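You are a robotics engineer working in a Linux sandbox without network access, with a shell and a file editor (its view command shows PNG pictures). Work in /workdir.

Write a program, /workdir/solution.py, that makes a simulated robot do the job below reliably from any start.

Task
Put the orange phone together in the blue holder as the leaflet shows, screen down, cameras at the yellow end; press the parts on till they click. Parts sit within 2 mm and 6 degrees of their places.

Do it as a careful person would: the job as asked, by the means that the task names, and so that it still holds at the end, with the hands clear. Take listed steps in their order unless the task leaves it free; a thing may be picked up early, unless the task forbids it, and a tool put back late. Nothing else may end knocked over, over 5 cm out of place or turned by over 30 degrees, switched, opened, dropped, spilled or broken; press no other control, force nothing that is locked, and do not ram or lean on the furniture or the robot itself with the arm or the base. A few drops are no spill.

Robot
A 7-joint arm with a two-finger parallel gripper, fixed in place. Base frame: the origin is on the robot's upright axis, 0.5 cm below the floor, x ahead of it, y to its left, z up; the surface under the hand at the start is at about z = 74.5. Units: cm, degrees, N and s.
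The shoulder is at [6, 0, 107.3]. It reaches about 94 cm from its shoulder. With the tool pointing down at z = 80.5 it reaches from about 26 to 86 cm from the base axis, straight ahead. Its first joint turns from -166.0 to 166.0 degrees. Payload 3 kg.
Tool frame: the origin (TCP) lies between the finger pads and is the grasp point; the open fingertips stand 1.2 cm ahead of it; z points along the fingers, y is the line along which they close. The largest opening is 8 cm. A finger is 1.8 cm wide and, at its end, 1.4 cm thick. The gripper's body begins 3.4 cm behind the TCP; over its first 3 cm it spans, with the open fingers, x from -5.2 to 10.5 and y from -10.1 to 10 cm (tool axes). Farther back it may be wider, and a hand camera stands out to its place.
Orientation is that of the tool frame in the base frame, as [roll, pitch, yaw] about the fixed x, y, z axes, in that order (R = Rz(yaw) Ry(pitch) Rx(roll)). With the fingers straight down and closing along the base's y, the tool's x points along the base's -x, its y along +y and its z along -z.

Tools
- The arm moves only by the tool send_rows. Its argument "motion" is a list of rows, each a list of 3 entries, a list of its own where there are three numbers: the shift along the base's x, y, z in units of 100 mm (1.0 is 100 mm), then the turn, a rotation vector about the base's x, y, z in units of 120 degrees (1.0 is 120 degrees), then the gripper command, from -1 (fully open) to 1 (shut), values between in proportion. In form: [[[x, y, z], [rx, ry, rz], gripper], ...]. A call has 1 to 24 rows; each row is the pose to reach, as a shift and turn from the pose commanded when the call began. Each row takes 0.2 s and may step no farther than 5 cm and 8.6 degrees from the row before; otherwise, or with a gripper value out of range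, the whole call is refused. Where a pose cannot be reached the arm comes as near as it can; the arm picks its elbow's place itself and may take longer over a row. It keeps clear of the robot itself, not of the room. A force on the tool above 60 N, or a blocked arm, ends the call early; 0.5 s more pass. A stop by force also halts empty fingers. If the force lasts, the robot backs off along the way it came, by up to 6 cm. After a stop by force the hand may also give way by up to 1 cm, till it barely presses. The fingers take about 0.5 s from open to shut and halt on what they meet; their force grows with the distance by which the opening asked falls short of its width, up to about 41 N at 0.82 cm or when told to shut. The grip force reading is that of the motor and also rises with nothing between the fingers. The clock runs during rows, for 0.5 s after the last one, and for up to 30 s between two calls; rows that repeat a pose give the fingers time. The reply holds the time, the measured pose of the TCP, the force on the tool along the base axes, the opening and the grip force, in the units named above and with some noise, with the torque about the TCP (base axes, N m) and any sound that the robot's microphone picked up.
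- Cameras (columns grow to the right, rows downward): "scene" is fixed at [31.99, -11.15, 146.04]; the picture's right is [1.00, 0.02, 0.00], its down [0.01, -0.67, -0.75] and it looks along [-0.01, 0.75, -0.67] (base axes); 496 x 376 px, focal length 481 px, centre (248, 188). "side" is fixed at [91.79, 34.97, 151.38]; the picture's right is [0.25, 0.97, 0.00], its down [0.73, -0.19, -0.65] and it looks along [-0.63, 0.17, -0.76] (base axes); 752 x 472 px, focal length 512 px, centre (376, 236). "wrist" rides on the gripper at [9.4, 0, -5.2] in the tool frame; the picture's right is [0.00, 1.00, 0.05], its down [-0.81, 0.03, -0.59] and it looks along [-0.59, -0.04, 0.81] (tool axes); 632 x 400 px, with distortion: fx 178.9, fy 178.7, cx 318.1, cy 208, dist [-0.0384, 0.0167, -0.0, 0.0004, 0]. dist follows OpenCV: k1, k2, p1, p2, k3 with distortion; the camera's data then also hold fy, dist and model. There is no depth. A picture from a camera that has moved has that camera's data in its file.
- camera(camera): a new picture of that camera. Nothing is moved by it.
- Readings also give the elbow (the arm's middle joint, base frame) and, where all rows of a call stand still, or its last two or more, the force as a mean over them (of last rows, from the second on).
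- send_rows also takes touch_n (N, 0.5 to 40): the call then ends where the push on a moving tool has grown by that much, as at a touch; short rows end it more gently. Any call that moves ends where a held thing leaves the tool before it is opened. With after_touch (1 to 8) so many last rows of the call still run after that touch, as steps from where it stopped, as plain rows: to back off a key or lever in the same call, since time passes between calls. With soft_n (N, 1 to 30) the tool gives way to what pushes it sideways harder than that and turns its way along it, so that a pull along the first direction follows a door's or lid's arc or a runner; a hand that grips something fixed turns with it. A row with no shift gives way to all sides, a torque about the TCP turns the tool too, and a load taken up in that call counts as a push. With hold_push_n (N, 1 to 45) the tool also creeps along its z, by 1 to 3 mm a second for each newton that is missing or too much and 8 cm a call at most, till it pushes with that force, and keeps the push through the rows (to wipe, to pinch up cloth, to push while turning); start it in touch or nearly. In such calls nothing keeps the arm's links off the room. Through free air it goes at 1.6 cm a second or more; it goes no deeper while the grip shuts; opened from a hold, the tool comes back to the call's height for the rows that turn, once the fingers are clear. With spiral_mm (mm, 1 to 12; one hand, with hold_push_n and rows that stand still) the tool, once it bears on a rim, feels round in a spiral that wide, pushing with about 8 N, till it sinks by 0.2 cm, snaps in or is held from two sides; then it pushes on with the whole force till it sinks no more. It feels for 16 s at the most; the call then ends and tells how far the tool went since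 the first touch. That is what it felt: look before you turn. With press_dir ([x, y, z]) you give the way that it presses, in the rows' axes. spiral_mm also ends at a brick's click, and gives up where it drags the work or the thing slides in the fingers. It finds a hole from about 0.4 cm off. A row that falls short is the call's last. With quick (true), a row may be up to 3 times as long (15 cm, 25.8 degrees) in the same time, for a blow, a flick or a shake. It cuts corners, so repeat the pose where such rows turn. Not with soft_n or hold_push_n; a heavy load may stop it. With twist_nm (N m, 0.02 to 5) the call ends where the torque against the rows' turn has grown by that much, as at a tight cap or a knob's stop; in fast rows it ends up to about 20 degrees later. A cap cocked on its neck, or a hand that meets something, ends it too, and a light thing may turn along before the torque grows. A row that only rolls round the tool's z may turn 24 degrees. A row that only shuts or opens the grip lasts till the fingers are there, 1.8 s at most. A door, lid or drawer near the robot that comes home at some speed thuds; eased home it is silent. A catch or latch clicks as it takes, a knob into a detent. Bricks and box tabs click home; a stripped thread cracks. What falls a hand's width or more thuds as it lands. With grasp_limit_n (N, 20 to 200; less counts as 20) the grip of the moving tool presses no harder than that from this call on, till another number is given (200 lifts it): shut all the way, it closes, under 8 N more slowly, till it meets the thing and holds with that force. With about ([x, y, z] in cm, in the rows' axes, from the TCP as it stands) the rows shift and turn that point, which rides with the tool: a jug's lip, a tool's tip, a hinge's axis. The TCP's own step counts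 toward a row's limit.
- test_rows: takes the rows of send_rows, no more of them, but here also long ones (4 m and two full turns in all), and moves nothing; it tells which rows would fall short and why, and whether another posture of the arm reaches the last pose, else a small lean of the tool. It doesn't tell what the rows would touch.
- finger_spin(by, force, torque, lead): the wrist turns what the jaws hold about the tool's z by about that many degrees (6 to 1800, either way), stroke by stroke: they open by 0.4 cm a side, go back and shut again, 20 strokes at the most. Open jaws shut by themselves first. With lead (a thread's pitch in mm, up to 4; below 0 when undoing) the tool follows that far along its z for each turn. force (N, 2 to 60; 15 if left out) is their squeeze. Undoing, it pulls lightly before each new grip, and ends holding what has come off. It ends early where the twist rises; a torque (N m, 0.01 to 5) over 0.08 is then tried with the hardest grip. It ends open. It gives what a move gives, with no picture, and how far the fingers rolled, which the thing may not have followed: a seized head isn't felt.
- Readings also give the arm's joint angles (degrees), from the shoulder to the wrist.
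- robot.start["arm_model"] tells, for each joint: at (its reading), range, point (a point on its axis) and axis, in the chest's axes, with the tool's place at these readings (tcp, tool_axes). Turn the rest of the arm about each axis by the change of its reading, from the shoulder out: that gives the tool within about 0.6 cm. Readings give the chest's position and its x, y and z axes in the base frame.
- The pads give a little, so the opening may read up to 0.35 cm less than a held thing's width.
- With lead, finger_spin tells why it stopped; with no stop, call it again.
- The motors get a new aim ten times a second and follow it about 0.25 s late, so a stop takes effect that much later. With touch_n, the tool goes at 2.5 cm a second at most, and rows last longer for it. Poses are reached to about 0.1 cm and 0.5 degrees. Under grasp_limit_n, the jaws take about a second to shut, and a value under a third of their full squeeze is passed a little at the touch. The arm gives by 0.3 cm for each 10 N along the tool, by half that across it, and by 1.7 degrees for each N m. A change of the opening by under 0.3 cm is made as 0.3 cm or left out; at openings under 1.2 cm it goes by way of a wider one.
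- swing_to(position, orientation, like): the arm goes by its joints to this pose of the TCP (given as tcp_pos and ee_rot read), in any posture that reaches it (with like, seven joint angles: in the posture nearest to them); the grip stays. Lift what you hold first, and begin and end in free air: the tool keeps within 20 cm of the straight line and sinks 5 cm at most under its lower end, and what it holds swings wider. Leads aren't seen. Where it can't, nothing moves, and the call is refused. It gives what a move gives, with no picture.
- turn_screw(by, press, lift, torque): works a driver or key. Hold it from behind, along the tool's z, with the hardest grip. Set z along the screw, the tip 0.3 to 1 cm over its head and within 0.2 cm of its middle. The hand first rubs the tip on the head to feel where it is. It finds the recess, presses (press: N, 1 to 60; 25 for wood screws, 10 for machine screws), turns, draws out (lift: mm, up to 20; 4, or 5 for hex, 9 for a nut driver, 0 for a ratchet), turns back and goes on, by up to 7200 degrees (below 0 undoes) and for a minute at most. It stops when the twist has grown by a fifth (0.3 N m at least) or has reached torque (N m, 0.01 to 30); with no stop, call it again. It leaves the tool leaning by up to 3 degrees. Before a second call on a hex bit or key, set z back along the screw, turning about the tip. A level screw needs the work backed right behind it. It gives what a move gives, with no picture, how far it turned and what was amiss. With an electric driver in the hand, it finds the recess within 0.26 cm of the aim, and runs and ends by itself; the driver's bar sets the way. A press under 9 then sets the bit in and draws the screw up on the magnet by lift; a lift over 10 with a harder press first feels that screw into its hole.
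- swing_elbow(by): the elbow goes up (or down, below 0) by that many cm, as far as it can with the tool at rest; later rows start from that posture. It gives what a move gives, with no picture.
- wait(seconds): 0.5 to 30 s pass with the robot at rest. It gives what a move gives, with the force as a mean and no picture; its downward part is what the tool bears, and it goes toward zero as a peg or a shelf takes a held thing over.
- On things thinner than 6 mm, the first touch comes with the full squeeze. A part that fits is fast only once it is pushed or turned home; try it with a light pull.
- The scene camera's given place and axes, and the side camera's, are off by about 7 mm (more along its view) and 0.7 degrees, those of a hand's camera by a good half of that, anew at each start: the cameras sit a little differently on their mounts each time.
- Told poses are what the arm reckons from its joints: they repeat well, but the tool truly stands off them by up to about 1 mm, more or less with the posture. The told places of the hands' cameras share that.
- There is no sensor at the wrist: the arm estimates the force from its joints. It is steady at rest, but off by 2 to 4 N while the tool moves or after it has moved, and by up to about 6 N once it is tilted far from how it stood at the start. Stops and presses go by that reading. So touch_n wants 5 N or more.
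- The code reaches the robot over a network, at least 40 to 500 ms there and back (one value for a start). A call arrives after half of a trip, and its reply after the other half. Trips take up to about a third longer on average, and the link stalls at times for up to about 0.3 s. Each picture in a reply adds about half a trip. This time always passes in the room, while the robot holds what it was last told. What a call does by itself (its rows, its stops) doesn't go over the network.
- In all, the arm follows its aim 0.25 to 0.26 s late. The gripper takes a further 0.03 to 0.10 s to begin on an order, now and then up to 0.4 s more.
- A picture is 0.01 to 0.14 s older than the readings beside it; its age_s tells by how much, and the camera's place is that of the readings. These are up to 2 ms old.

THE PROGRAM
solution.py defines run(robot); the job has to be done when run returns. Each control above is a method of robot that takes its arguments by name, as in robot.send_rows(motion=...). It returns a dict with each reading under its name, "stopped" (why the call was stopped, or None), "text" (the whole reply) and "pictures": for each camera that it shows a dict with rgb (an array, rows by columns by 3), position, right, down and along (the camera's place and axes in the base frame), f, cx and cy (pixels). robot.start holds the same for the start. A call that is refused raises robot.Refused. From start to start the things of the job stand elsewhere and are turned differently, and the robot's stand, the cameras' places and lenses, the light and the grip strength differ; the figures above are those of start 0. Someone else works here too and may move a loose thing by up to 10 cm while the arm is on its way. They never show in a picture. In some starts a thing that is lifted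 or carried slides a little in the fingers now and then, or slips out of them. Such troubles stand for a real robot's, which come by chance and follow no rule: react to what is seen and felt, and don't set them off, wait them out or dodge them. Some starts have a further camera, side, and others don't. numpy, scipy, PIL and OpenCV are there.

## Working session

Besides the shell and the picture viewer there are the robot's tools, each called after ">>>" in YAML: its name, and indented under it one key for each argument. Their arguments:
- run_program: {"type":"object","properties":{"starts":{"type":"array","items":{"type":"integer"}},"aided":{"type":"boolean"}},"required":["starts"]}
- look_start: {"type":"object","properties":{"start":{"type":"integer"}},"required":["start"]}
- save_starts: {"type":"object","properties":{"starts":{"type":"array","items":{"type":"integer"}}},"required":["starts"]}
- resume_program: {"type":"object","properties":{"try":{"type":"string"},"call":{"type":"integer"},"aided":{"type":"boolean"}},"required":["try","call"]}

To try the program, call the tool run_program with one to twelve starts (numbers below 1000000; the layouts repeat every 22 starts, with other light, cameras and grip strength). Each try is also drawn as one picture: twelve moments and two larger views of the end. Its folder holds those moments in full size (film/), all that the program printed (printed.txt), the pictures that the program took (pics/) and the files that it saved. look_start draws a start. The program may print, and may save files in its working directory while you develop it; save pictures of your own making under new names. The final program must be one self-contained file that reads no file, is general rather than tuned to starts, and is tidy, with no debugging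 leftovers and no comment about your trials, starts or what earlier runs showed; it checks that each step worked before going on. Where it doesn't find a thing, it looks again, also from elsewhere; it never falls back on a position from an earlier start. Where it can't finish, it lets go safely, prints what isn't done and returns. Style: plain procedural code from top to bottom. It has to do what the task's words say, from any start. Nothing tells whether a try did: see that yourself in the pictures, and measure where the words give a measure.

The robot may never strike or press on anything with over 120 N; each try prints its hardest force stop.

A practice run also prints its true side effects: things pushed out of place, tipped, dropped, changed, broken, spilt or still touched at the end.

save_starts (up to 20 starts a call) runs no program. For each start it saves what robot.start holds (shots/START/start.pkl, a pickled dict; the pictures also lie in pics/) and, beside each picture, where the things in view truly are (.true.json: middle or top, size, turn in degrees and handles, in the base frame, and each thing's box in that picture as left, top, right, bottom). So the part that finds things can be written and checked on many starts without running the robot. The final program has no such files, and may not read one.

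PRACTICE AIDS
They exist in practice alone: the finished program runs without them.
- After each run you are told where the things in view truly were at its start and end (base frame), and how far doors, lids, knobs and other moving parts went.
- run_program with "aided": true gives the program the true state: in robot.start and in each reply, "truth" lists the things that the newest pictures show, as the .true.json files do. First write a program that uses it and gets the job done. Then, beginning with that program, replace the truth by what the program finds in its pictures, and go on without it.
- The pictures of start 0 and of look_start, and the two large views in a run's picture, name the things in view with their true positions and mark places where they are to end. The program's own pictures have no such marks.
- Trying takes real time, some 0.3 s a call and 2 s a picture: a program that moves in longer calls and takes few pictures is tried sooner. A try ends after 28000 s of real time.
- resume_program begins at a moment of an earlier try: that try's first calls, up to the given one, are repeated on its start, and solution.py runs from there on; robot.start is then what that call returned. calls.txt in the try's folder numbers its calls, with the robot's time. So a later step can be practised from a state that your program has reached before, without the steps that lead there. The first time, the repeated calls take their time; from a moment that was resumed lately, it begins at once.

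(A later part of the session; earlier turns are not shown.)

```bash
cd /workdir && cat src/2_parts.py src/7_work.py
```

```text
# ---------------------------------------------------------------------------
# How they go together
# ---------------------------------------------------------------------------
# The parts in the order of the leaflet, at nominal size.
#   seat     its place in the phone
#   period   the turn after which it is the same again
#   grip     y and z of the fingertips on it; they always close across the phone
#   lift     how far above the seat it is let go, so that the fingers don't jolt its neighbours
#   presses  x, y and z of the spots at which it is pressed home, and the opening for that
#   catch    whether it clicks; the others just lie in their seats

Part = namedtuple("Part", "seat period grip lift presses catch", defaults=(True,))

PARTS = {
    "screen frame": Part((0, 0, 0), 360, (-0.6, 0), 0, [(0, -0.6, 0.4, 0)], False),
    "charge board": Part((0, -5.35, 0.4), 360, (0, 0), 0.14, [(0, 0, 0.34, 1.5)]),
    "main board": Part((0, 4.25, 0.4), 360, (-1.0, 0), 0, [(0, 0, 0.38, 0)]),
    "flex strip": Part((0, -1.1, 0.4), 180, (3.5, 0.42), 0,
                       [(0, -3.6, 0.7, 0), (0, 3.6, 0.7, 0)], False),
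    "earpiece": Part((1.68, 5.47, 0.64), 180, (0, 0.12), 0.18, [(0, 0, 0.46, 0)]),
    "memory module": Part((1.415, 3.75, 0.64), 180, (0.2, 0.1), 0.4, [(0, 0.1, 0.4, 0)]),
    "heat spreader": Part((-1.11, 3.75, 0.64), 180, (0.2, 0.03), 0.44, [(0, 0.3, 0.33, 0)]),
    "large camera": Part((-1.72, 5.47, 0.64), 90, (0.1, 0.13), 0.18, [(-0.1, 0, 0.6, 0)]),
    "small camera": Part((-0.15, 5.47, 0.64), 90, (0.1, 0.16), 0.47, [(0.4, 0, 0.6, 0)]),
    "loudspeaker": Part((1.56, -5.63, 0.64), 180, (-0.4, 0.2), 0.17, [(0.3, -0.15, 0.52, 0)]),
    "vibration motor": Part((-1.525, -5.62, 0.64), 1, (-0.4, 0.16), 0.21, [(-0.35, -0.2, 0.45, 0)]),
    "battery": Part((0, -1.1, 0.5), 360, (0, 0.08), 0,        # the strip's plugs come first
                    [(0, -3.65, 0.63, 0), (0, 3.65, 0.63, 0), (0, 0, 0.56, 0)]),
    "charging coil": Part((0, -1.1, 0.75), 180, (0, 0.04), 0, [(0, 0, 0.44, 0)]),
    "back shell": Part((0, 0, 0.3), 360, (-0.6, 0.2), 0, [(0, 0, 1.15, 0)]),
    "fingerprint reader": Part((0, 2.53, 1.33), 1, (0, 0.12), 0, [(0, 0, 0.42, 0)]),
    "lens cover": Part((-0.97, 5.52, 1.33), 180, (0, 0.12), 0, [(0, 0, 0.44, 0)]),
}

# The ways in which a part can lie, each as the turn that takes it there.
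UPRIGHT, UPSIDE_DOWN = FLAT_WAYS = (0, 0, 0), (180, 0, 0)
WAYS_UP = (*FLAT_WAYS, (90, 0, 0), (0, 90, 0), (-90, 0, 0), (0, -90, 0))

# ---------------------------------------------------------------------------
# The robot and the workplace
# ---------------------------------------------------------------------------

TIP = 1.2                   # the fingertips stand this far ahead of the tool's origin
FINGER_HALF_WIDTH = 0.9
FULL_OPENING = 8.0
SHUT = -1.0                 # the width for which the fingers, with the room they leave, are shut
FINGER_STEPS = ((-0.1, 1.5, 1.3), (0, 2.5, -0.4), (0, 5, -1.4))    # from y, to y, as far as z
LONGEST_FOCUS = 210         # in pixels

HAND_CORNERS = np.array([(x, side * y, z) for side in (-1, 1) for x, y, z in (
    (0.9, 5.4, TIP), (-0.9, 5.4, TIP), (2.2, 10.1, -3.4), (-2.2, 10.1, -3.4),
    (-5.2, 3, -3.4), (11.5, 2.5, -3.4), (13.5, 2.5, -6))])
HAND_BODY = np.array([*product(range(-2, 3), range(-10, 11), [-3.2]),
                      *product((-5.4, -4.2, -3), range(-2, 3), [-4.1]),
                      *product(range(3, 13), range(-2, 3), [-4.9]),
                      *product([-6], range(-4, 5), range(-28, -11))])
HAND_LENGTH, WRIST_OFFSET = 21.0, 8.8
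ARM_SPAN = (30, 71.0)       # from shoulder to wrist, short of fully bent and fully stretched
WRIST_RANGE = (-112, 202)
TWISTED = 70                # the turn of the upper arm from which the elbow drifts to a side
ROLLING_LEAN = 27           # as far as the hand can lean toward its camera over the table
LEAFLET_HALF_WIDTH = 27
SURE = 0.6                  # the confidence from which a close look counts as having found a part
LIKELY = 0.45               # the same where nothing better is to be seen
PLAIN_DOUBT = 0.15          # taken off it for the plain faces, which other things resemble
TRUE_ENOUGH, NEAR_ENOUGH_TO_NUDGE = (0.16, 3.5), (0.6, 15)      # shift and turn from the seat
FIRM_PUSH, LIGHT_PUSH = 48, 28
CAUGHT = 25                 # the force at which the hand counts as caught on something
TABLE_HEIGHT = 74.3         # roughly; the true height is felt
PAD_ABOVE_TABLE = 2.24      # the holder's pad
POSTS_ABOVE_TABLE = 1.55    # the posts on which the parts are laid out

NOT_FOUND = "it was not found"
HEMMED_IN = "the fingers met something beside it"


class Trouble(Exception):
    """A step did not work."""


# ---------------------------------------------------------------------------
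# Looking for a part and for its seat
# ---------------------------------------------------------------------------

Match = namedtuple("Match", "merit confidence pose")


def seat_of(job, name):
    return job.phone @ make_pose(job.scale * np.array(PARTS[name].seat))


def miss_of(job, name, pose):
    """How far a part is from its seat: the shift in the phone's axes, and the turn."""
    miss = relative(seat_of(job, name), pose)
    return miss[:3, 3], wrap(yaw_of(miss), PARTS[name].period)


def phone_drawing(names):
    """The drawing of these parts put together."""
    return tuple(patch._replace(x=patch.x + x, y=patch.y + y, z=patch.z + z)
                 for name in names for x, y, z in [PARTS[name].seat] for patch in DRAWINGS[name])


def measure_phone(job, name):
    """Measure the phone anew around a part's seat, as it has play in the holder; give the views."""
    views = look_closely(job, seat_of(job, name)[:3, 3], yaw_of(job.phone) + 90,
                         max(radius_of(name), 2))
    share, pose = fit(views, phone_drawing(job.mounted), job.scale, job.phone,
                      (0.1, 0.1, 0.001, 0.001, 0.001, 0.3), (3, 2, 1.5))
    if share > 0.3:
        job.phone = pose
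    return views


def ground_under(job, name, pose):
    """The pose of the plane on which a part rests, whichever way up it lies."""
    return pose @ np.linalg.inv(lying(name, way_up(pose), job.scale)[0])


def explanations(job, views, name, ways, place, tilted):
    """For each way up the best match for a part near a place.

    A part is less likely to lie tilted the steeper it is, overturned the wider it is, and at a
    place the more often the fingers have failed there. If it is overturned, it also has to rest
    on something and stand out from that, and to show all its sides.
    """
    found = []
    for way in ways:
        merit, confidence, ground = locate(views, name, way, job.scale, place, tilted)
        on_ground, size = lying(name, way, job.scale)
        failures = [way_up(failed) for failed in job.failed_places
                    if distance(ground @ on_ground, failed) < 1]
        confidence = (3 * confidence + merit) / 4 - plain_doubt(job, name, way, ground)
        doubt = 0.002 * tilt_of(ground) + 0.03 * len(failures)
        merit -= 0.04 * failures.count(way)
        if way != UPRIGHT:
            floating = clearance(job, name, ground[None, :3, 3])
            contrast = faintest_side(views, drawing_of(name, way)[0], job.scale, ground)
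            doubt += (0.3 * (floating + size[2] < 0.15) + 0.15 * max(0, floating - 1)
                      + max(0, 0.12 - contrast))
            merit -= 0 if shows_pattern(name, way) else 0.1 + 0.02 * np.median(size)
        if tilt_of(ground) < 3:
            ground = level_pose(ground[:3, 3], yaw_of(ground))
        gap = ground[2, 3] - np.abs(ground[2, :2]) @ size[:2] / 2 - job.table
        if gap < 0.27:
            ground = raised(ground, -gap)
        found.append(Match(merit - doubt, confidence - doubt, ground @ on_ground))
    return found


def inspect(job, name, guess, margin):
    """Look closely for a part at a place. Gives the confidence that it is there, and its pose.

    A part that matches lying level counts as tilted only if that matches better; the smaller the
    part, the more so.
    """
    plan, place = plan_to_seat(job, name, guess), ground_under(job, name, guess)
    heading = heading_and_lean(plan.pick)[0] if plan else bearing(job, place[:3, 3])
    views = look_closely(job, place[:3, 3], heading, radius_of(name) + margin)
    if not views:
        return 0, guess
    for view in views:
        rule_out(view, known_tops(job, name))
    ways, size = ways_to_lie(name), np.median(size_of(name))
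    level = max(explanations(job, views, name, ways, place, False), key=first)
    if level.confidence > SURE + 0.25 and size < 2:
        return level.confidence, level.pose
    ways = [way for way in ways if way in FLAT_WAYS]
    tilted = max(explanations(job, views, name, ways, place, True), key=first)
    if way_up(tilted.pose) == way_up(level.pose) and distance(tilted.pose, level.pose) < 0.5:
        level = level._replace(confidence=max(level.confidence, tilted.confidence))
    best = tilted if tilted.merit > level.merit + 0.24 / size * (level.confidence > SURE) else level
    return best.confidence, best.pose


def confirm(job, name, guess):
    """Follow up a guess until the part is seen from right in front; give confidence and pose."""
    best = 0, guess
    for margin, needed in ((0, LIKELY), (0, LIKELY), (2, SURE), (0, SURE)):
        confidence, pose = inspect(job, name, guess, margin)
        trust = confidence if distance(pose, guess) < 1.2 else min(confidence - 0.15, SURE)
        best = max(best, (trust, pose), key=first)
        if trust > SURE or confidence < needed:
            break
        guess = pose
    return best


def credit(sighting):
    """How far to trust a sighting: a small or plain drawing also fits bits of other parts."""
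    confidence, name, _ = sighting
    plain = sum(patch.sharp for patch in DRAWINGS[name]) == 1
    return confidence + 0.03 * radius_of(name) - 2 * PLAIN_DOUBT * plain


def survey(job):
    """Look the table over and note on which post each part lies; from nearer if one is missed."""
    for spacing in job.spacings:
        wanted, found = [(name, UPRIGHT) for name in PARTS if name not in job.places], []
        for spot in table_spots(job, POSTS_ABOVE_TABLE, spacing) if wanted else []:
            for view in look_over(job, spot, spacing):
                note_bare_spots(job, view, spot, spacing)
                found += sightings(job, view, spot, spacing, wanted)
        for confidence, name, guess in sorted(found, key=credit, reverse=True):
            taken = any(covers(job, *place, guess[:3, 3]) for place in job.places.items())
            if name not in job.places and not taken and confidence > 0.38:
                confidence, pose = confirm(job, name, guess)
                if confidence > SURE and way_up(pose) == UPRIGHT:
                    job.places[name] = job.posts[name] = pose


def search_table(job, name, last, spacing):
    """Look for a part at its last place, then ever farther from it, on the phone and the table.

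    Gives the first sure match, or else the best one: a confidence and a pose.
    """
    def promise(match):
        confidence, pose = match
        return confidence - distance(pose, last) / 100

    spots = table_spots(job, POSTS_ABOVE_TABLE / 2, spacing)
    near, top = np.append(last[:2, 3], spots[0, 2]), PARTS[name].seat[2] + 0.3
    guesses = [(1, last)] + [(0.5, job.phone @ make_pose((0, y, top))) for y in (-4.5, 0, 4.5)]
    wanted, tried, matches = [(name, way) for way in ways_to_lie(name)], [], []
    for spot in [near, *sorted(spots, key=lambda spot: np.linalg.norm(spot - near)), near]:
        if guesses:
            tried.append(max(guesses, key=promise)[1])
            matches.append(confirm(job, name, tried[-1]))
            if first(matches[-1]) > SURE:
                return matches[-1]
        for view in look_over(job, spot, spacing):
            rule_out(view, known_tops(job, name) + [pose[:3, 3] for pose in tried])
            seen = sightings(job, view, spot, spacing, wanted)
            guesses += [(confidence, pose) for confidence, _, pose in seen if confidence > 0.42]
        guesses = [guess for guess in guesses if all(distance(guess[1], t) > 1 for t in tried)]
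    return max(matches, key=promise)


def find(job, name):
    """The pose of a part, wherever it has got to."""
    for spacing in job.spacings:
        confidence, pose = search_table(job, name, job.places.get(name, job.holder), spacing)
        if confidence > LIKELY:
            return pose
    raise Trouble(NOT_FOUND)


# ---------------------------------------------------------------------------
# Planning how to take a part
# ---------------------------------------------------------------------------
# pick and put are poses of the hand, held is the part's pose in the hand. It takes up a width
# between the fingers, or as little as least if it was gripped askew and turns as they close.

Plan = namedtuple("Plan", "pick put held width least")


def grip_pose(y, z, lean, roll=0):
    """The hand closing along x, with the fingertips about y and their lowest edge at z."""
    pose = hand_pose((0, 0, 0), 90, (lean, roll, 0))
    rise = FINGER_HALF_WIDTH * abs(np.sin(np.radians(lean)))
    pose[:3, 3] = (0, y + np.clip(lean / 30, -0.5, 0.5), z + rise) - TIP * pose[:3, 2]
    return pose


def fingertip_pose(job, point, yaw):
    """The hand with its fingertips on a point; if it has to lean, then with their lower edge."""
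    for lean in (0, *range(4, 31, 2)):
        pose = hand_pose((0, 0, 0), yaw + 90, lean * direction(yaw))
        pose[:3, 3] = point - pose[:3, :3] @ (FINGER_HALF_WIDTH * (lean > 0), 0, TIP)
        if can_reach(job, raised(pose, -1)):
            return pose
    raise Trouble("the fingertips do not reach there")


def fixtures(job):
    """The holder, the phone in it and the posts on their plates: a pose and a drawing for each."""
    posts = [(pose, [Patch(0, 0, 0.65 * edge.width, 0.75 * edge.length, 0, -0.05, GREY),
                     Patch(0, 0, edge.width + 3, edge.length + 3, 0, -1.1, GREY)])
             for name, pose in job.posts.items() for edge in DRAWINGS[name][:1]]
    return [(job.holder, DRAWINGS["holder"] + HOLDER_LUGS),
            (job.phone, phone_drawing(job.mounted)), *posts]


def other_parts(job, name):
    """The loose parts but for this one: a pose and a drawing for each."""
    return [(pose, DRAWINGS[other]) for other, pose in job.places.items()
            if other not in (name, *job.mounted)]


def height_above(job, things, points, margin=0):
    """How high points are above these things, or else above the table."""
    heights = points[..., 2] - job.table
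    for pose, patches in things:
        reach = max([np.hypot(abs(patch.x) + patch.width / 2, abs(patch.y) + patch.length / 2)
                     for patch in patches], default=0) + 2 * margin
        near = np.hypot(*(points[..., axis] - pose[axis, 3] for axis in (0, 1))) < job.scale * reach
< truncated lines 298-548 >
...ns] = 1
        poses = swung_to(job, pose, points)
        barred = np.maximum(1.5 - leaflet_gap(job, poses), overreach(job, poses)).clip(0)
        risks.append(1 + cv2.dilate(danger, shadow) + 300 * barred.reshape(danger.shape))
    ends = plan.pick, plan.put
    totals = [summed_risk(risk, np.linalg.norm(points - end[:3, 3], axis=1).argmin())
              for risk, end in zip((risks[0], risks[-1]), ends)]
    turning_spot = (sum(totals) + sum(risks)).argmin()
    out, back = ([end, *swung_to(job, end, points[way_back(total, turning_spot)[::3][::-1]])]
                 for total, end in zip(totals, ends))
    poses = out + path(job, out[-1], back[-1], 3) + back[-2::-1]
    levels = []
    for pose in poses:
        lowest = np.concatenate([underside(pose, plan.width), apply(pose, held)])
        levels.append(pose[2, 3] + max(0.8 - clearance(job, name, lowest, 0.7),
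                                       job.table + 2.9 - lowest[:, 2].min()))
    levels = ndimage.grey_dilation(levels, structure=(-6, -4, -2, 0, 0, 0, 0, 0, -2, -4, -6))
    return [raised(pose, level - pose[2, 3]) for pose, level in zip(poses, levels)]


# ---------------------------------------------------------------------------
# Handling a part
# ---------------------------------------------------------------------------

def close_on(job, plan):
    """Shut the fingers on a part; bit by bit, as one of them may come up against a fixed thing."""
    for opening in np.arange(job.opening - 0.5, max(plan.least - 0.8, 0), -0.5):
        set_opening(job, opening)
        if np.hypot(*job.reading["contact_force"][:2]) > CAUGHT:
            raise Trouble(HEMMED_IN)
    job.holding = plan
    set_opening(job, max(plan.least - 1.2, 0))


def take(job, plan):
    """Grip a part. Gives the plan, corrected by where the fingers have really got it.

    They go deeper where heights are less sure: after a miss, or before the frame is measured.
    """
    aim = raised(plan.pick, -0.3 * max(len(job.failed_grips), not job.mounted))
    job.failed_grips.append(plan.pick)
    travel(job, plan.pick, plan.width + 1.0)
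    move(job, raised(plan.pick, 1.0), step=0.5, touch_n=10)
    for gap in (1.0, 0.35):
        job.opening, reached = plan.width + gap, aim
        if feel_down(job, aim) and feel_down(job, aim):
            reached = raised(aim, max(job.pose[2, 3] - aim[2, 3], 0))
            shift(job, (0, 0, 0.15), (0, 0, 0.3))
        if reached[2, 3] < plan.pick[2, 3] + 0.2:
            break
        move(job, raised(reached, 0.8))
    else:
        raise Trouble(HEMMED_IN)
    settle(job, reached, (0.1, 0.1, 0.04))
    close_on(job, plan)
    job.failed_grips = []
    error = make_pose(relative(plan.pick, job.pose)[:3, 3] * (1, 0, 1))
    return plan._replace(put=plan.put @ error, held=relative(error, plan.held))


def wiggle(job, radius):
    """Bear down lightly and circle, so that what is under the fingers finds its way in."""
    down = np.array([0, 0, -0.25])
    shift(job, *(down + radius * direction(angle) for angle in range(0, 541, 30)), down, down / 2)


def put_in(job, name, plan):
    """Lower a part into its seat, as far as the fingers can go."""
    lift = job.scale * PARTS[name].lift
    move(job, raised(plan.put, 0.7), step=1.0, rest=1)
    settle(job, raised(plan.put, 0.7), (0.03, 0.03, 0.1))
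    if not feel_down(job, raised(plan.put, lift or 0.27)):
        settle(job, raised(plan.put, lift or 0.27))
        if not lift:
            feel_down(job, make_pose(0.2 * downward(job)) @ plan.put)
    for radius in (0.15, 0.25, 0.4):
        if job.pose[2, 3] > plan.put[2, 3] + max(lift + 0.15, 0.22) and not job.clicks:
            wiggle(job, radius)


def put_down(job, plan):
    """Lower a part onto the table."""
    move(job, raised(plan.put, 1.0), step=0.5, touch_n=10)
    feel_down(job, raised(plan.put, -0.6))


def roll_over(job, name, plan):
    """Lay the hand back until the part in it will tip onto its next face, and lower it."""
    heading, _ = heading_and_lean(plan.put)
    corners = apply(plan.held, footprint(job, name))
    upside_down = way_up(plan.put @ plan.held) == UPSIDE_DOWN
    poses = []
    for angle in range(4, 113 if upside_down else 53, 6):
        pose = make_pose(turn=angle * direction(heading + 90)) @ plan.put
        pose[:3, 3] = plan.put[:3, 3]
        hand, part = (clearance(job, name, points, 0.7)
                      for points in (underside(pose, plan.width), apply(pose, corners)))
        if angle < 90 or part < hand + 1:
            poses.append(raised(pose, -min(hand, part)))
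    follow(job, [raised(pose, 2) for pose in poses])
    feel_down(job, poses[-1])


def let_go(job):
    """Ease the grip, open the fingers bit by bit until they pinch nothing, and draw the hand up."""
    job.holding, width = None, job.reading["opening"]
    for slack in (-0.3, 0.1):
        set_opening(job, max(width + slack, job.opening))
    for _ in range(3):
        set_opening(job, 1.15 * width + 0.38)
        width = job.reading["opening"]
        if job.reading["grasp_force"] < 6:
            break
    if tilt_of(job.pose) > 45:
        job.opening = FULL_OPENING
        move(job, job.pose @ make_pose((1, 0, -7)), step=0.7)
    draw_up(job, 1)


def shove(job, name, pose):
    """Slide a part that the fingers can't get round to where they have room."""
    job.failed_grips = []
    job.failed_places.append(pose)
    start, way, on_top = plan_shove(job, name, pose)
    job.shoves.append((pose, way))
    travel(job, start, 0)
    move(job, raised(start, 1), step=0.5, touch_n=10)
    feel_down(job, raised(start, -0.8))
    short = job.pose[2, 3] - start[2, 3]
    if short < 0.3:
        if on_top:
            shift(job, 0.05 * downward(job))
        else:
            shift(job, (0, 0, 0.2), (0, 0, 0.4))
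            settle(job, raised(start, max(short + 0.15, -0.2)), 0.08)
        move(job, make_pose(way) @ job.pose, step=0.3, touch_n=10)
        job.places[name] = make_pose(way) @ pose
    draw_up(job)


def carry(job, name, pose, aside=False):
    """Bring a part to its seat (True), or else to a place from where it can go there (False)."""
    direct = None if aside or job.failed_grips else plan_to_seat(job, name, pose)
    plan = direct or (len(job.failed_grips) < 3 and plan_to_table(job, name, pose))
    job.clicks = 0
    if not plan:
        shove(job, name, pose)
        return False
    try:
        plan = take(job, plan)
        route = safest_route(job, name, plan)
        if not (move(job, route[0], step=0.5, touch_n=CAUGHT) and follow(job, route + route[-1:])):
            raise Trouble("the hand was stopped on its way")
        if direct:
            put_in(job, name, plan)
        elif way_up(pose) != UPRIGHT and plan.put[2, 0] < -0.33:
            roll_over(job, name, plan)
        else:
            put_down(job, plan)
    except Trouble:
        if job.failed_grips:
            job.failed_places.append(pose)
        if job.holding:
            feel_down(job, raised(job.pose, -10))
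        raise
    finally:
        pose = job.pose @ plan.held
        job.places[name] = raised(pose, -max(0, clearance(job, name, pose[None, :3, 3]) - 0.2))
        let_go(job)
    return direct is not None


def set_aside(job, name):
    """Take a part out of its seat and lay it on the table."""
    for _ in range(4):
        job.places[name] = pose = find(job, name)
        if not covers(job, "holder", job.holder, pose[:3, 3]):
            return
        try:
            carry(job, name, pose, aside=True)
        except Trouble as trouble:
            print(f"{name}: {trouble}")
    raise Trouble(f"the {name} could not be taken out again")


def touch(job, place, press):
    """Set the fingertips on a part that lies at a place. Gives how much higher than that it is."""
    *spot, opening = job.scale * np.array(press)
    pose = fingertip_pose(job, apply(place, spot), yaw_of(job.phone))
    travel(job, pose, opening)
    move(job, raised(pose, 0.8), step=0.5, touch_n=10)
    for _ in range(2):
        if job.pose[2, 3] > pose[2, 3] + 0.15:
            feel_down(job, raised(pose, -0.5))
    return job.pose[2, 3] - pose[2, 3]


def push(job, force):
    """Press down harder and harder, to just past a click or to this force, and ease off.

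    Gives how far the fingertips sank.
    """
    clicks, height, total = job.clicks, job.pose[2, 3], np.zeros(3)
    for _ in range(14):
        felt, clicked = np.array(job.reading["contact_force"]), job.clicks > clicks
        step = np.clip((force - felt[2]) / 30, 0.2, 0.5) * downward(job) + 0.008 * felt * (1, 1, 0)
        shift(job, step / 2, step)
        total += step
        if clicked or job.reading["contact_force"][2] > force or job.reading["stopped"]:
            break
    sunk = height - job.pose[2, 3]
    if not job.reading["stopped"]:
        shift(job, *np.outer((-0.3, -0.6, -1, -1), total))
    return sunk


def sideways_misses(job, name, pose):
    """How far to a side of its place a part lies, at each spot at which it is pressed."""
    spots = job.scale * np.array(PARTS[name].presses)[:, :3]
    return np.abs(apply(relative(seat_of(job, name), pose), spots) - spots)[:, 0]


def nudge(job, name, pose):
    """Slide and turn a part that lies just off its seat into it, under the fingertips.

    On a part with a catch they barely bear, so that it doesn't click on the way.
    """
    part, seat, ((x, y, z), turn) = PARTS[name], seat_of(job, name), miss_of(job, name, pose)
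    index, depth = (-1, 0.05) if part.catch else (sideways_misses(job, name, pose).argmax(), 0.2)
    *spot, opening = job.scale * np.array(part.presses[index])
    end = fingertip_pose(job, apply(seat, spot), yaw_of(job.phone))
    turn -= np.clip(turn, -1.2 / radius_of(name), 1.2 / radius_of(name))
    start = seat @ level_pose((x, y, max(z - 0.2, 0)), turn) @ relative(seat, end)
    travel(job, start, opening)
    move(job, raised(start, 0.5), step=0.5, touch_n=10)
    settle(job, raised(start, 0.5))
    follow(job, [make_pose(depth * downward(job)) @ pose
                 for pose in [start] * 2 + path(job, start, end, 0.05) + [end]])
    if job.pose[2, 3] > end[2, 3] + 0.18 and not job.clicks:
        wiggle(job, 0.2)
    draw_up(job)


def lies_within(job, name, pose, shift_limit, turn_limit):
    miss, turn = miss_of(job, name, pose)
    return way_up(pose) == UPRIGHT and np.hypot(*miss[:2]) < shift_limit and abs(turn) < turn_limit


def straighten(job, name):
    """See that a part lies true before it is pressed: its catch would also hold it askew."""
    for _ in range(2):
        views = [] if job.clicks or not PARTS[name].catch else measure_phone(job, name)
        if not views:
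            return
        _, confidence, pose = locate(views, name, UPRIGHT, job.scale, seat_of(job, name), False)
        if confidence < SURE or lies_within(job, name, pose, *TRUE_ENOUGH):
            return
        if not lies_within(job, name, pose, *NEAR_ENOUGH_TO_NUDGE):
            raise Trouble("it lies beside its seat")
        nudge(job, name, pose)


def is_seen_in_seat(job, name):
    pose = find(job, name)
    return lies_within(job, name, pose, 0.25, 3) and max(sideways_misses(job, name, pose)) < 0.125


def press_home(job, name):
    """Press a part that lies in its seat, and make sure that it is home."""
    part = PARTS[name]
    for press in part.presses:
        height = touch(job, seat_of(job, name), press)
        seated = -0.25 < height < 0.3
        if seated:
            height -= push(job, FIRM_PUSH if part.catch else LIGHT_PUSH)
        draw_up(job)
        if not seated or (height > 0.12 and not part.catch):
            raise Trouble("it does not lie in its seat")
    if part.catch and not job.clicks:
        raise Trouble("it did not click")
    if not part.catch and not is_seen_in_seat(job, name):
        raise Trouble("it lies beside its seat")


def open_catches(job):
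    return sum(PARTS[name].catch for name in job.mounted) - job.catches


def close_catches(job):
    """Where a catch has popped open, press the parts again, the latest first, until all hold.

    Gives the part that clicks each time and yet doesn't hold, if there is one.
    """
    for name in [name for name in job.mounted[::-1] if PARTS[name].catch]:
        clicks = []
        while open_catches(job) > 0 and all(clicks):
            if len(clicks) == 3:
                return name
            touch(job, seat_of(job, name), PARTS[name].presses[-1])
            push(job, FIRM_PUSH)
            draw_up(job)
            clicks.append(job.clicks)
            job.clicks = 0
    return None


def mount(job, name):
    """Get a part into its seat and press it home."""
    nudged, job.failed_places, job.shoves = False, [], []
    for _ in range(30):
        try:
            if job.mounted:
                measure_phone(job, name)
            job.places[name] = pose = find(job, name)
            nudged = (lies_within(job, name, pose, *NEAR_ENOUGH_TO_NUDGE)
                      and (job.clicks or not nudged))
            if nudged:
                nudge(job, name, pose)
            elif not carry(job, name, pose):
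                continue
            straighten(job, name)
            press_home(job, name)
            job.mounted.append(name)
            job.clicks = 0
            return
        except Trouble as trouble:
            print(f"{name}: {trouble}")
            if str(trouble) == NOT_FOUND:
                break
    raise Trouble(f"the {name} could not be put in")


def mount_battery(job):
    """Put the battery in over the loose strip. If the strip holds it up, it comes out again."""
    for attempt in range(4):
        if attempt:
            job.mounted.remove("battery")
            set_aside(job, "battery")
        if attempt or not is_seen_in_seat(job, "flex strip"):
            job.mounted.remove("flex strip")
            mount(job, "flex strip")
        mount(job, "battery")
        if close_catches(job) != "battery":
            return
    raise Trouble("the battery does not stay in")


def assemble(job):
    """Put the parts in, in the order of the leaflet."""
    for name in PARTS:
        if name == "battery":
            mount_battery(job)
        else:
            mount(job, name)
            close_catches(job)
        if name == "screen frame":
            job.phone = calibrate(job, name, job.phone)
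    if open_catches(job) > 0:
        raise Trouble("a catch has popped open and did not take again")


def run(robot):
    job = begin(robot)
    try:
        find_holder(job)
        find_leaflet(job)
        feel_holder(job)
        job.phone = job.holder = calibrate(job, "holder", job.holder)
        survey(job)
        assemble(job)
    except (Trouble, robot.Refused) as trouble:
        missing = [name for name in PARTS if name not in job.mounted]
        print(f"Not done: {trouble}. Parts not in the phone: {', '.join(missing) or 'none'}.")
    move(job, raised(job.pose, 10), step=0.5, touch_n=CAUGHT)
```

>>> run_program:
  starts: [4010,4011,4012,4013,4014,4015,4016,4017,4018]
  aided: true

```text
start 4010: the program ran to its end; ended at 1516 s after 1015 calls; force stops 1, the hardest at 60 N; side effects: none; picture: runs/080_start4010/film.png
truly, at the start (base frame, cm): screen frame middle [30.4, 73.6, 76.5], turned -31.0 degrees; orange flex strip middle [51.1, 50.1, 76.5], turned -33.0 degrees; green main board middle [47.7, 57.6, 76.3], turned -51.0 degrees; blue charge board middle [43.0, 49.6, 76.4], turned -65.0 degrees; black earpiece middle [59.1, 51.4, 76.4], turned -22.0 degrees; silver memory module middle [63.7, 48.4, 76.3], turned -33.0 degrees; copper heat spreader middle [69.1, 45.3, 76.3], turned -41.0 degrees; large black camera middle [62.6, 36.4, 76.4], turned 157.0 degrees; small gold camera middle [60.8, 43.9, 76.4], turned -33.0 degrees; round vibration motor middle [65.5, 40.5, 76.3], turned -52.0 degrees; white loudspeaker middle [52.9, 42.4, 76.4], turned -33.0 degrees; yellow-edged battery middle [21.2, 81.8, 76.4], turned 138.0 degrees; charging coil middle [16.6, 73.3, 76.3], turned -6.0 degrees; orange back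 shell middle [9.6, 81.5, 76.4], turned -44.0 degrees; lens cover middle [57.4, 39.4, 76.3], turned 145.0 degrees; round fingerprint reader middle [55.8, 47.0, 76.3], turned -51.0 degrees
truly, at the end (base frame, cm): screen frame middle [43.2, 70.6, 77.1], turned -40.0 degrees; orange flex strip middle [42.5, 69.7, 77.4], turned -40.0 degrees; green main board middle [46.0, 73.9, 77.2], turned -40.0 degrees; blue charge board middle [39.8, 66.4, 77.3], turned -40.0 degrees; black earpiece middle [48.1, 73.8, 77.6], turned -39.0 degrees; silver memory module middle [46.8, 72.6, 77.5], turned -39.0 degrees; copper heat spreader middle [44.8, 74.2, 77.5], turned -40.0 degrees; large black camera middle [45.5, 75.9, 77.6], turned 140.0 degrees; small gold camera middle [46.7, 74.9, 77.6], turned -40.0 degrees; round vibration motor middle [38.4, 67.2, 77.5], turned -31.0 degrees; white loudspeaker middle [40.8, 65.2, 77.6], turned -40.0 degrees; yellow-edged battery middle [42.5, 69.7, 77.4], turned -40.0 degrees; charging coil middle [42.5, 69.7, 77.6], turned -40.0 degrees; orange back shell middle [43.2, 70.6, 77.5], turned -40.0 degrees; lens cover middle [46.0, 75.5, 78.2], turned 140.0 degrees; round fingerprint reader middle [44.9, 72.5, 78.2], turned -51.0 degrees
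fingerprint reader: it is not in the fingers

start 4011: the program ran to its end; ended at 1402 s after 905 calls; force stops 1, the hardest at 60 N; side effects: none; picture: runs/080_start4011/film.png
truly, at the start (base frame, cm): screen frame middle [23.5, 60.3, 76.7], turned 138.0 degrees; orange flex strip middle [52.8, 43.4, 76.6], turned -78.0 degrees; green main board middle [56.9, 51.4, 76.4], turned 70.0 degrees; blue charge board middle [46.4, 49.1, 76.5], turned 136.0 degrees; black earpiece middle [60.2, 38.9, 76.4], turned 85.0 degrees; silver memory module middle [61.2, 33.0, 76.4], turned -78.0 degrees; copper heat spreader middle [62.1, 27.0, 76.3], turned 107.0 degrees; large black camera middle [50.7, 24.8, 76.5], turned -75.0 degrees; small gold camera middle [55.4, 31.8, 76.5], turned -78.0 degrees; round vibration motor middle [56.7, 25.8, 76.4], turned -78.0 degrees; white loudspeaker middle [48.2, 36.4, 76.4], turned -78.0 degrees; yellow-edged battery middle [16.1, 70.8, 76.6], turned -31.0 degrees; charging coil middle [11.0, 61.9, 76.5], turned 139.0 degrees; orange back shell middle [3.9, 70.8, 76.7], turned -33.0 degrees; lens cover middle [49.0, 30.3, 76.4], turned 119.0 degrees; round fingerprint reader middle [53.9, 37.7, 76.4], turned -69.0 degrees
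truly, at the end (base frame, cm): screen frame middle [37.1, 60.2, 77.4], turned -41.0 degrees; orange flex strip middle [36.3, 59.3, 77.7], turned -41.0 degrees; green main board middle [40.1, 63.6, 77.5], turned -41.0 degrees; blue charge board middle [33.3, 55.9, 77.6], turned -41.0 degrees; silver memory module middle [40.8, 62.2, 77.8], turned -42.0 degrees; copper heat spreader middle [38.8, 64.0, 77.8], turned 139.0 degrees; large black camera middle [39.5, 65.7, 77.9], turned -41.0 degrees; white loudspeaker middle [34.4, 54.6, 77.9], turned -41.0 degrees; yellow-edged battery middle [36.3, 59.3, 77.7], turned -41.0 degrees; charging coil middle [36.3, 59.3, 77.9], turned 139.0 degrees; orange back shell middle [37.1, 60.2, 77.8], turned -41.0 degrees; lens cover middle [40.1, 65.2, 78.6], turned 139.0 degrees; round fingerprint reader middle [38.8, 62.2, 78.5], turned -62.0 degrees; leaflet middle [57.1, 77.7, 86.9], turned -35.0 degrees; housing parts rest middle [13.5, 66.0, 75.9], turned -34.0 degrees; module rest middle [54.0, 38.2, 75.4], turned -78.0 degrees

start 4012: the program ran to its end; ended at 1812 s after 960 calls; force stops 0; side effects: none; picture: runs/080_start4012/film.png
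truly, at the start (base frame, cm): screen frame middle [23.1, 64.9, 76.6], turned 101.0 degrees; orange flex strip middle [53.1, 43.4, 76.7], turned -59.0 degrees; green main board middle [53.9, 51.0, 76.5], turned -47.0 degrees; blue charge board middle [45.9, 46.2, 76.6], turned 109.0 degrees; black earpiece middle [60.5, 41.9, 76.6], turned -59.0 degrees; silver memory module middle [63.3, 37.6, 76.5], turned -56.0 degrees; copper heat spreader middle [66.3, 32.9, 76.5], turned -77.0 degrees; large black camera middle [55.7, 39.0, 76.6], turned -59.0 degrees; small gold camera middle [56.6, 27.0, 76.6], turned 110.0 degrees; round vibration motor middle [61.1, 30.2, 76.6], turned 121.0 degrees; white loudspeaker middle [51.0, 36.1, 76.6], turned -59.0 degrees; yellow-edged battery middle [25.8, 74.1, 76.5], turned 87.0 degrees; charging coil middle [17.4, 71.2, 76.4], turned -83.0 degrees; orange back shell middle [18.0, 81.8, 76.5], turned 93.0 degrees; lens cover middle [54.1, 31.4, 76.6], turned -31.0 degrees; round fingerprint reader middle [58.5, 34.3, 76.6], turned 110.0 degrees
truly, at the end (base frame, cm): screen frame middle [39.3, 58.4, 77.1], turned -47.0 degrees; orange flex strip middle [38.5, 57.7, 77.5], turned -48.0 degrees; green main board middle [42.2, 61.1, 77.3], turned -47.0 degrees; blue charge board middle [35.6, 55.0, 77.4], turned -48.0 degrees; silver memory module middle [42.8, 59.8, 77.5], turned -47.0 degrees; copper heat spreader middle [41.2, 61.5, 77.5], turned -47.0 degrees; large black camera middle [42.0, 63.0, 77.6], turned -47.0 degrees; white loudspeaker middle [36.4, 53.8, 77.6], turned -48.0 degrees; yellow-edged battery middle [38.5, 57.7, 77.4], turned -47.0 degrees; charging coil middle [38.5, 57.7, 77.6], turned -47.0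 degrees; orange back shell middle [39.3, 58.4, 77.5], turned -48.0 degrees; lens cover middle [42.5, 62.5, 78.2], turned -47.0 degrees; round fingerprint reader middle [41.0, 60.0, 78.2], turned 119.0 degrees; leaflet middle [58.4, 75.8, 88.9], turned -45.0 degrees; housing parts rest middle [22.1, 73.1, 75.8], turned -72.0 degrees; module rest middle [55.5, 39.4, 75.5], turned -59.0 degrees

start 4013: the program ran to its end; ended at 11696 s after 4931 calls; force stops 0; side effects: ph port on the floor; picture: runs/080_start4013/film.png
truly, at the start (base frame, cm): screen frame middle [15.0, 69.7, 75.6], turned 138.0 degrees; orange flex strip middle [43.8, 57.9, 75.4], turned -40.0 degrees; green main board middle [42.1, 65.3, 75.2], turned 144.0 degrees; blue charge board middle [36.6, 59.1, 75.3], turned 144.0 degrees; black earpiece middle [51.3, 58.7, 75.3], turned -40.0 degrees; silver memory module middle [44.5, 50.6, 75.2], turned 131.0 degrees; copper heat spreader middle [59.6, 51.8, 75.2], turned -40.0 degrees; large black camera middle [47.8, 54.6, 75.4], turned -40.0 degrees; small gold camera middle [52.0, 51.1, 75.4], turned -40.0 degrees; round vibration motor middle [56.1, 47.3, 75.3], turned -11.0 degrees; white loudspeaker middle [55.4, 54.8, 75.3], turned 145.0 degrees; yellow-edged battery middle [9.7, 78.3, 75.5], turned -33.0 degrees; charging coil middle [3.7, 70.7, 75.4], turned 146.0 degrees; orange back shell middle [-1.8, 82.1, 75.5], turned -24.0 degrees; lens cover middle [48.7, 46.7, 75.3], turned 122.0 degrees; round fingerprint reader middle [52.6, 43.2, 75.2], turned 146.0 degrees
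truly, at the end (base frame, cm): screen frame middle [30.6, 70.7, 76.2], turned -38.0 degrees; orange flex strip middle [43.8, 57.9, 75.4], turned -40.0 degrees; green main board middle [42.0, 65.3, 75.2], turned 144.0 degrees; blue charge board middle [-127.4, -41.4, -0.2], turned 49.0 degrees; black earpiece middle [51.3, 58.7, 75.3], turned -40.0 degrees; silver memory module middle [44.5, 50.5, 75.2], turned 131.0 degrees; copper heat spreader middle [59.9, 51.7, 75.2], turned -38.0 degrees; large black camera middle [47.8, 54.5, 75.4], turned -40.0 degrees; small gold camera middle [52.0, 51.0, 75.4], turned -40.0 degrees; round vibration motor middle [56.2, 47.3, 75.3], turned -11.0 degrees; white loudspeaker middle [54.6, 53.2, 74.3], turned 158.0 degrees; yellow-edged battery middle [9.7, 78.3, 75.5], turned -33.0 degrees; charging coil middle [3.7, 70.7, 75.4], turned 146.0 degrees; orange back shell middle [-1.8, 82.1, 75.5], turned -24.0 degrees; lens cover middle [48.7, 46.7, 75.3], turned 122.0 degrees; round fingerprint reader middle [52.6, 43.2, 75.2], turned 146.0 degrees
screen frame: it does not lie in its seat
charge board: it is not in the fingers
charge board: it is not in the fingers
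charge board: the fingers met something beside it
charge board: it is not in the fingers
charge board: it is not in the fingers
charge board: it is not in the fingers
charge board: the fingers met something beside it
charge board: the fingers met something beside it
charge board: it is not in the fingers
charge board: it is not in the fingers
charge board: it is not in the fingers
Not done: lost. Parts not in the phone: charge board, main board, flex strip, earpiece, memory module, heat spreader, large camera, small camera, loudspeaker, vibration motor, battery, charging coil, back shell, fingerprint reader, lens cover.

start 4014: the program ran to its end; ended at 1823 s after 1199 calls; force stops 0; side effects: none; picture: runs/080_start4014/film.png
truly, at the start (base frame, cm): screen frame middle [41.6, 62.6, 75.5], turned -89.0 degrees; orange flex strip middle [66.4, 33.6, 75.4], turned -29.0 degrees; green main board middle [63.2, 40.8, 75.2], turned -54.0 degrees; blue charge board middle [58.3, 33.1, 75.3], turned 178.0 degrees; black earpiece middle [73.9, 36.3, 75.3], turned -3.0 degrees; silver memory module middle [78.8, 33.5, 75.2], turned -29.0 degrees; copper heat spreader middle [83.8, 31.1, 75.2], turned 140.0 degrees; large black camera middle [71.1, 31.0, 75.3], turned -29.0 degrees; small gold camera middle [75.9, 28.3, 75.3], turned -29.0 degrees; round vibration motor middle [80.6, 26.0, 75.3], turned -31.0 degrees; white loudspeaker middle [68.3, 25.3, 75.3], turned -16.0 degrees; yellow-edged battery middle [42.0, 73.3, 75.4], turned -101.0 degrees; charging coil middle [33.4, 70.2, 75.3], turned -45.0 degrees; orange back shell middle [34.9, 80.6, 75.5], turned -75.0 degrees; lens cover middle [72.8, 23.3, 75.2], turned 147.0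 degrees; round fingerprint reader middle [77.9, 20.4, 75.2], turned 136.0 degrees
truly, at the end (base frame, cm): screen frame middle [53.3, 51.4, 76.1], turned -54.0 degrees; orange flex strip middle [52.4, 50.8, 76.5], turned -54.0 degrees; green main board middle [56.8, 53.9, 76.3], turned -54.0 degrees; blue charge board middle [48.9, 48.2, 76.4], turned -54.0 degrees; copper heat spreader middle [55.7, 54.5, 76.5], turned 125.0 degrees; white loudspeaker middle [49.7, 46.8, 76.6], turned -54.0 degrees; yellow-edged battery middle [52.4, 50.7, 76.5], turned -55.0 degrees; charging coil middle [52.4, 50.7, 76.7], turned -54.0 degrees; orange back shell middle [53.3, 51.4, 76.6], turned -54.0 degrees; lens cover middle [57.2, 55.4, 77.3], turned 126.0 degrees; round fingerprint reader middle [55.3, 52.9, 77.3], turned 161.0 degrees; leaflet middle [72.9, 72.1, 87.2], turned -58.0 degrees; housing parts rest middle [37.6, 71.7, 74.7], turned -74.0 degrees; module rest middle [70.7, 31.2, 74.3], turned -29.0 degrees
flex strip: it lies beside its seat
flex strip: it lies beside its seat

start 4015: the program ran to its end; ended at 1489 s after 989 calls; force stops 0; side effects: none; picture: runs/080_start4015/film.png
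truly, at the start (base frame, cm): screen frame middle [76.1, 10.5, 75.8], turned -63.0 degrees; orange flex strip middle [40.2, 66.8, 75.7], turned -106.0 degrees; green main board middle [42.2, 73.7, 75.5], turned -85.0 degrees; blue charge board middle [32.8, 70.5, 75.6], turned -63.0 degrees; black earpiece middle [45.9, 62.8, 75.6], turned 76.0 degrees; silver memory module middle [47.5, 57.6, 75.5], turned -68.0 degrees; copper heat spreader middle [49.5, 52.3, 75.5], turned 115.0 degrees; large black camera middle [37.4, 49.3, 75.7], turned 126.0 degrees; small gold camera middle [40.0, 60.8, 75.7], turned 104.0 degrees; round vibration motor middle [43.6, 50.8, 75.6], turned -101.0 degrees; white loudspeaker middle [34.7, 59.4, 75.6], turned -75.0 degrees; yellow-edged battery middle [76.0, 22.2, 75.6], turned 146.0 degrees; charging coil middle [66.4, 17.2, 75.6], turned 89.0 degrees; orange back shell middle [67.0, 30.6, 75.7], turned 119.0 degrees; lens cover middle [36.4, 53.9, 75.6], turned 111.0 degrees; round fingerprint reader middle [42.0, 55.9, 75.5], turned 93.0 degrees
truly, at the end (base frame, cm): screen frame middle [56.7, 39.0, 76.4], turned -59.0 degrees; orange flex strip middle [55.6, 38.4, 76.8], turned -60.0 degrees; green main board middle [60.6, 41.3, 76.6], turned -60.0 degrees; blue charge board middle [51.7, 36.1, 76.7], turned -60.0 degrees; black earpiece middle [62.6, 40.4, 76.9], turned 121.0 degrees; silver memory module middle [60.9, 39.7, 76.9], turned -59.0 degrees; copper heat spreader middle [59.6, 42.0, 76.8], turned 122.0 degrees; large black camera middle [60.8, 43.5, 77.0], turned 119.0 degrees; small gold camera middle [61.6, 42.1, 77.0], turned 31.0 degrees; white loudspeaker middle [52.3, 34.5, 77.0], turned -61.0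 degrees; yellow-edged battery middle [55.7, 38.4, 76.8], turned -60.0 degrees; charging coil middle [55.7, 38.4, 77.0], turned 120.0 degrees; orange back shell middle [56.7, 39.0, 76.9], turned -59.0 degrees; lens cover middle [61.2, 42.9, 77.6], turned 121.0 degrees; round fingerprint reader middle [59.0, 40.3, 77.6], turned 60.0 degrees; leaflet middle [84.7, 46.3, 86.5], turned -65.0 degrees

start 4016: the program ran to its end; ended at 1786 s after 1018 calls; force stops 0; side effects: none; picture: runs/080_start4016/film.png
truly, at the start (base frame, cm): screen frame middle [15.9, 76.8, 75.4], turned 157.0 degrees; orange flex strip middle [50.1, 55.4, 75.4], turned -75.0 degrees; green main board middle [53.5, 63.3, 75.2], turned 114.0 degrees; blue charge board middle [43.9, 60.2, 75.3], turned -62.0 degrees; black earpiece middle [57.0, 52.0, 75.3], turned -98.0 degrees; silver memory module middle [58.4, 45.9, 75.2], turned -75.0 degrees; copper heat spreader middle [60.2, 40.1, 75.2], turned -90.0 degrees; large black camera middle [51.5, 50.0, 75.3], turned -75.0 degrees; small gold camera middle [52.7, 44.3, 75.3], turned 104.0 degrees; round vibration motor middle [54.5, 38.9, 75.3], turned -75.0 degrees; white loudspeaker middle [46.2, 48.8, 75.3], turned 95.0 degrees; yellow-edged battery middle [6.3, 84.0, 75.3], turned -177.0 degrees; charging coil middle [5.1, 75.4, 75.2], turned 158.0 degrees; orange back shell middle [-3.7, 79.3, 75.3], turned -178.0 degrees; lens cover middle [47.4, 42.7, 75.2], turned 122.0 degrees; round fingerprint reader middle [49.0, 37.3, 75.2], turned 96.0 degrees
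truly, at the end (base frame, cm): screen frame middle [30.8, 67.4, 76.0], turned -33.0 degrees; orange flex strip middle [30.2, 66.5, 76.3], turned -33.0 degrees; green main board middle [33.1, 70.9, 76.1], turned -33.0 degrees; blue charge board middle [27.9, 63.0, 76.2], turned -33.0 degrees; black earpiece middle [35.1, 71.0, 76.4], turned -34.0 degrees; silver memory module middle [34.0, 69.8, 76.4], turned -33.0 degrees; copper heat spreader middle [31.9, 71.1, 76.4], turned -32.0 degrees; large black camera middle [32.3, 72.8, 76.5], turned -33.0 degrees; small gold camera middle [33.6, 72.0, 76.5], turned 144.0 degrees; round vibration motor middle [26.6, 63.6, 76.4], turned -58.0 degrees; white loudspeaker middle [29.1, 62.0, 76.5], turned 147.0 degrees; yellow-edged battery middle [30.2, 66.5, 76.3], turned -33.0 degrees; charging coil middle [30.2, 66.5, 76.5], turned 147.0 degrees; orange back shell middle [30.8, 67.4, 76.4], turned -33.0 degrees; lens cover middle [33.0, 72.4, 77.1], turned 146.0 degrees; round fingerprint reader middle [32.2, 69.5, 77.1], turned 119.0 degrees

start 4017: the program ran to its end; ended at 1563 s after 1006 calls; force stops 0; side effects: none; picture: runs/080_start4017/film.png
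truly, at the start (base frame, cm): screen frame middle [31.8, 69.0, 75.7], turned 11.0 degrees; orange flex strip middle [52.7, 46.4, 75.6], turned -28.0 degrees; green main board middle [50.1, 53.6, 75.4], turned 155.0 degrees; blue charge board middle [45.3, 45.5, 75.5], turned -27.0 degrees; black earpiece middle [59.8, 48.7, 75.5], turned -28.0 degrees; silver memory module middle [64.4, 46.3, 75.4], turned -28.0 degrees; copper heat spreader middle [68.6, 43.6, 75.4], turned 142.0 degrees; large black camera middle [57.2, 44.0, 75.6], turned -28.0 degrees; small gold camera middle [63.9, 34.6, 75.6], turned -38.0 degrees; round vibration motor middle [61.7, 41.4, 75.5], turned -31.0 degrees; white loudspeaker middle [55.2, 39.4, 75.5], turned 146.0 degrees; yellow-edged battery middle [23.5, 78.4, 75.6], turned -25.0 degrees; charging coil middle [19.8, 69.4, 75.5], turned -40.0 degrees; orange back shell middle [11.4, 76.1, 75.6], turned -13.0 degrees; lens cover middle [59.1, 36.8, 75.5], turned -44.0 degrees; round fingerprint reader middle [66.4, 39.2, 75.5], turned 126.0 degrees
truly, at the end (base frame, cm): screen frame middle [42.1, 62.8, 76.3], turned -50.0 degrees; orange flex strip middle [41.3, 62.1, 76.6], turned -49.0 degrees; green main board middle [45.5, 65.7, 76.5], turned -49.0 degrees; blue charge board middle [38.0, 59.3, 76.6], turned -50.0 degrees; black earpiece middle [47.5, 65.2, 76.8], turned -49.0 degrees; silver memory module middle [46.0, 64.2, 76.7], turned -49.0 degrees; copper heat spreader middle [44.3, 66.2, 76.7], turned 131.0 degrees; large black camera middle [45.2, 67.8, 76.9], turned -49.0 degrees; small gold camera middle [46.3, 66.6, 76.9], turned -50.0 degrees; round vibration motor middle [36.8, 60.3, 76.8], turned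 -19.0 degrees; white loudspeaker middle [38.8, 57.9, 76.8], turned 131.0 degrees; yellow-edged battery middle [41.3, 62.1, 76.6], turned -50.0 degrees; charging coil middle [41.3, 62.1, 76.8], turned -50.0 degrees; orange back shell middle [42.1, 62.8, 76.7], turned -50.0 degrees; lens cover middle [45.7, 67.2, 77.5], turned -49.0 degrees; round fingerprint reader middle [44.1, 64.5, 77.4], turned 131.0 degrees
screen frame: it does not lie in its seat

start 4018: the program ran to its end; ended at 1613 s after 924 calls; force stops 0; side effects: none; picture: runs/080_start4018/film.png
truly, at the start (base frame, cm): screen frame middle [73.4, 9.9, 75.4], turned -48.0 degrees; orange flex strip middle [38.4, 62.1, 75.3], turned -24.0 degrees; green main board middle [33.8, 68.7, 75.2], turned -56.0 degrees; blue charge board middle [30.6, 60.8, 75.3], turned -26.0 degrees; black earpiece middle [46.4, 64.7, 75.2], turned -12.0 degrees; silver memory module middle [42.1, 54.6, 75.2], turned 81.0 degrees; copper heat spreader middle [56.5, 59.8, 75.1], turned -9.0 degrees; large black camera middle [51.8, 62.4, 75.3], turned 145.0 degrees; small gold camera middle [49.3, 57.3, 75.3], turned -24.0 degrees; round vibration motor middle [54.9, 54.9, 75.2], turned -24.0 degrees; white loudspeaker middle [44.1, 60.0, 75.2], turned 74.0 degrees; yellow-edged battery middle [69.9, 19.7, 75.3], turned 129.0 degrees; charging coil middle [63.4, 14.4, 75.2], turned 158.0 degrees; orange back shell middle [59.9, 23.1, 75.4], turned -59.0 degrees; lens cover middle [46.9, 51.9, 75.2], turned -7.0 degrees; round fingerprint reader middle [52.5, 49.7, 75.2], turned -26.0 degrees
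truly, at the end (base frame, cm): screen frame middle [59.8, 41.1, 76.0], turned -55.0 degrees; orange flex strip middle [59.0, 40.5, 76.3], turned -55.0 degrees; green main board middle [63.1, 43.4, 76.1], turned -55.0 degrees; blue charge board middle [55.6, 38.2, 76.2], turned -55.0 degrees; black earpiece middle [65.0, 42.8, 76.4], turned -55.0 degrees; silver memory module middle [63.5, 42.1, 76.4], turned 125.0 degrees; copper heat spreader middle [62.1, 44.0, 76.3], turned -55.0 degrees; large black camera middle [63.1, 45.4, 76.5], turned 125.0 degrees; small gold camera middle [64.0, 44.2, 76.5], turned -55.0 degrees; white loudspeaker middle [56.3, 36.9, 76.4], turned 125.0 degrees; yellow-edged battery middle [59.0, 40.5, 76.3], turned -55.0 degrees; charging coil middle [59.0, 40.5, 76.5], turned 125.0 degrees; orange back shell middle [59.8, 41.1, 76.4], turned -55.0 degrees; lens cover middle [63.5, 44.8, 77.0], turned -55.0 degrees; round fingerprint reader middle [61.8, 42.5, 77.0], turned -35.0 degrees; leaflet middle [84.1, 52.2, 86.4], turned -64.0 degrees
```

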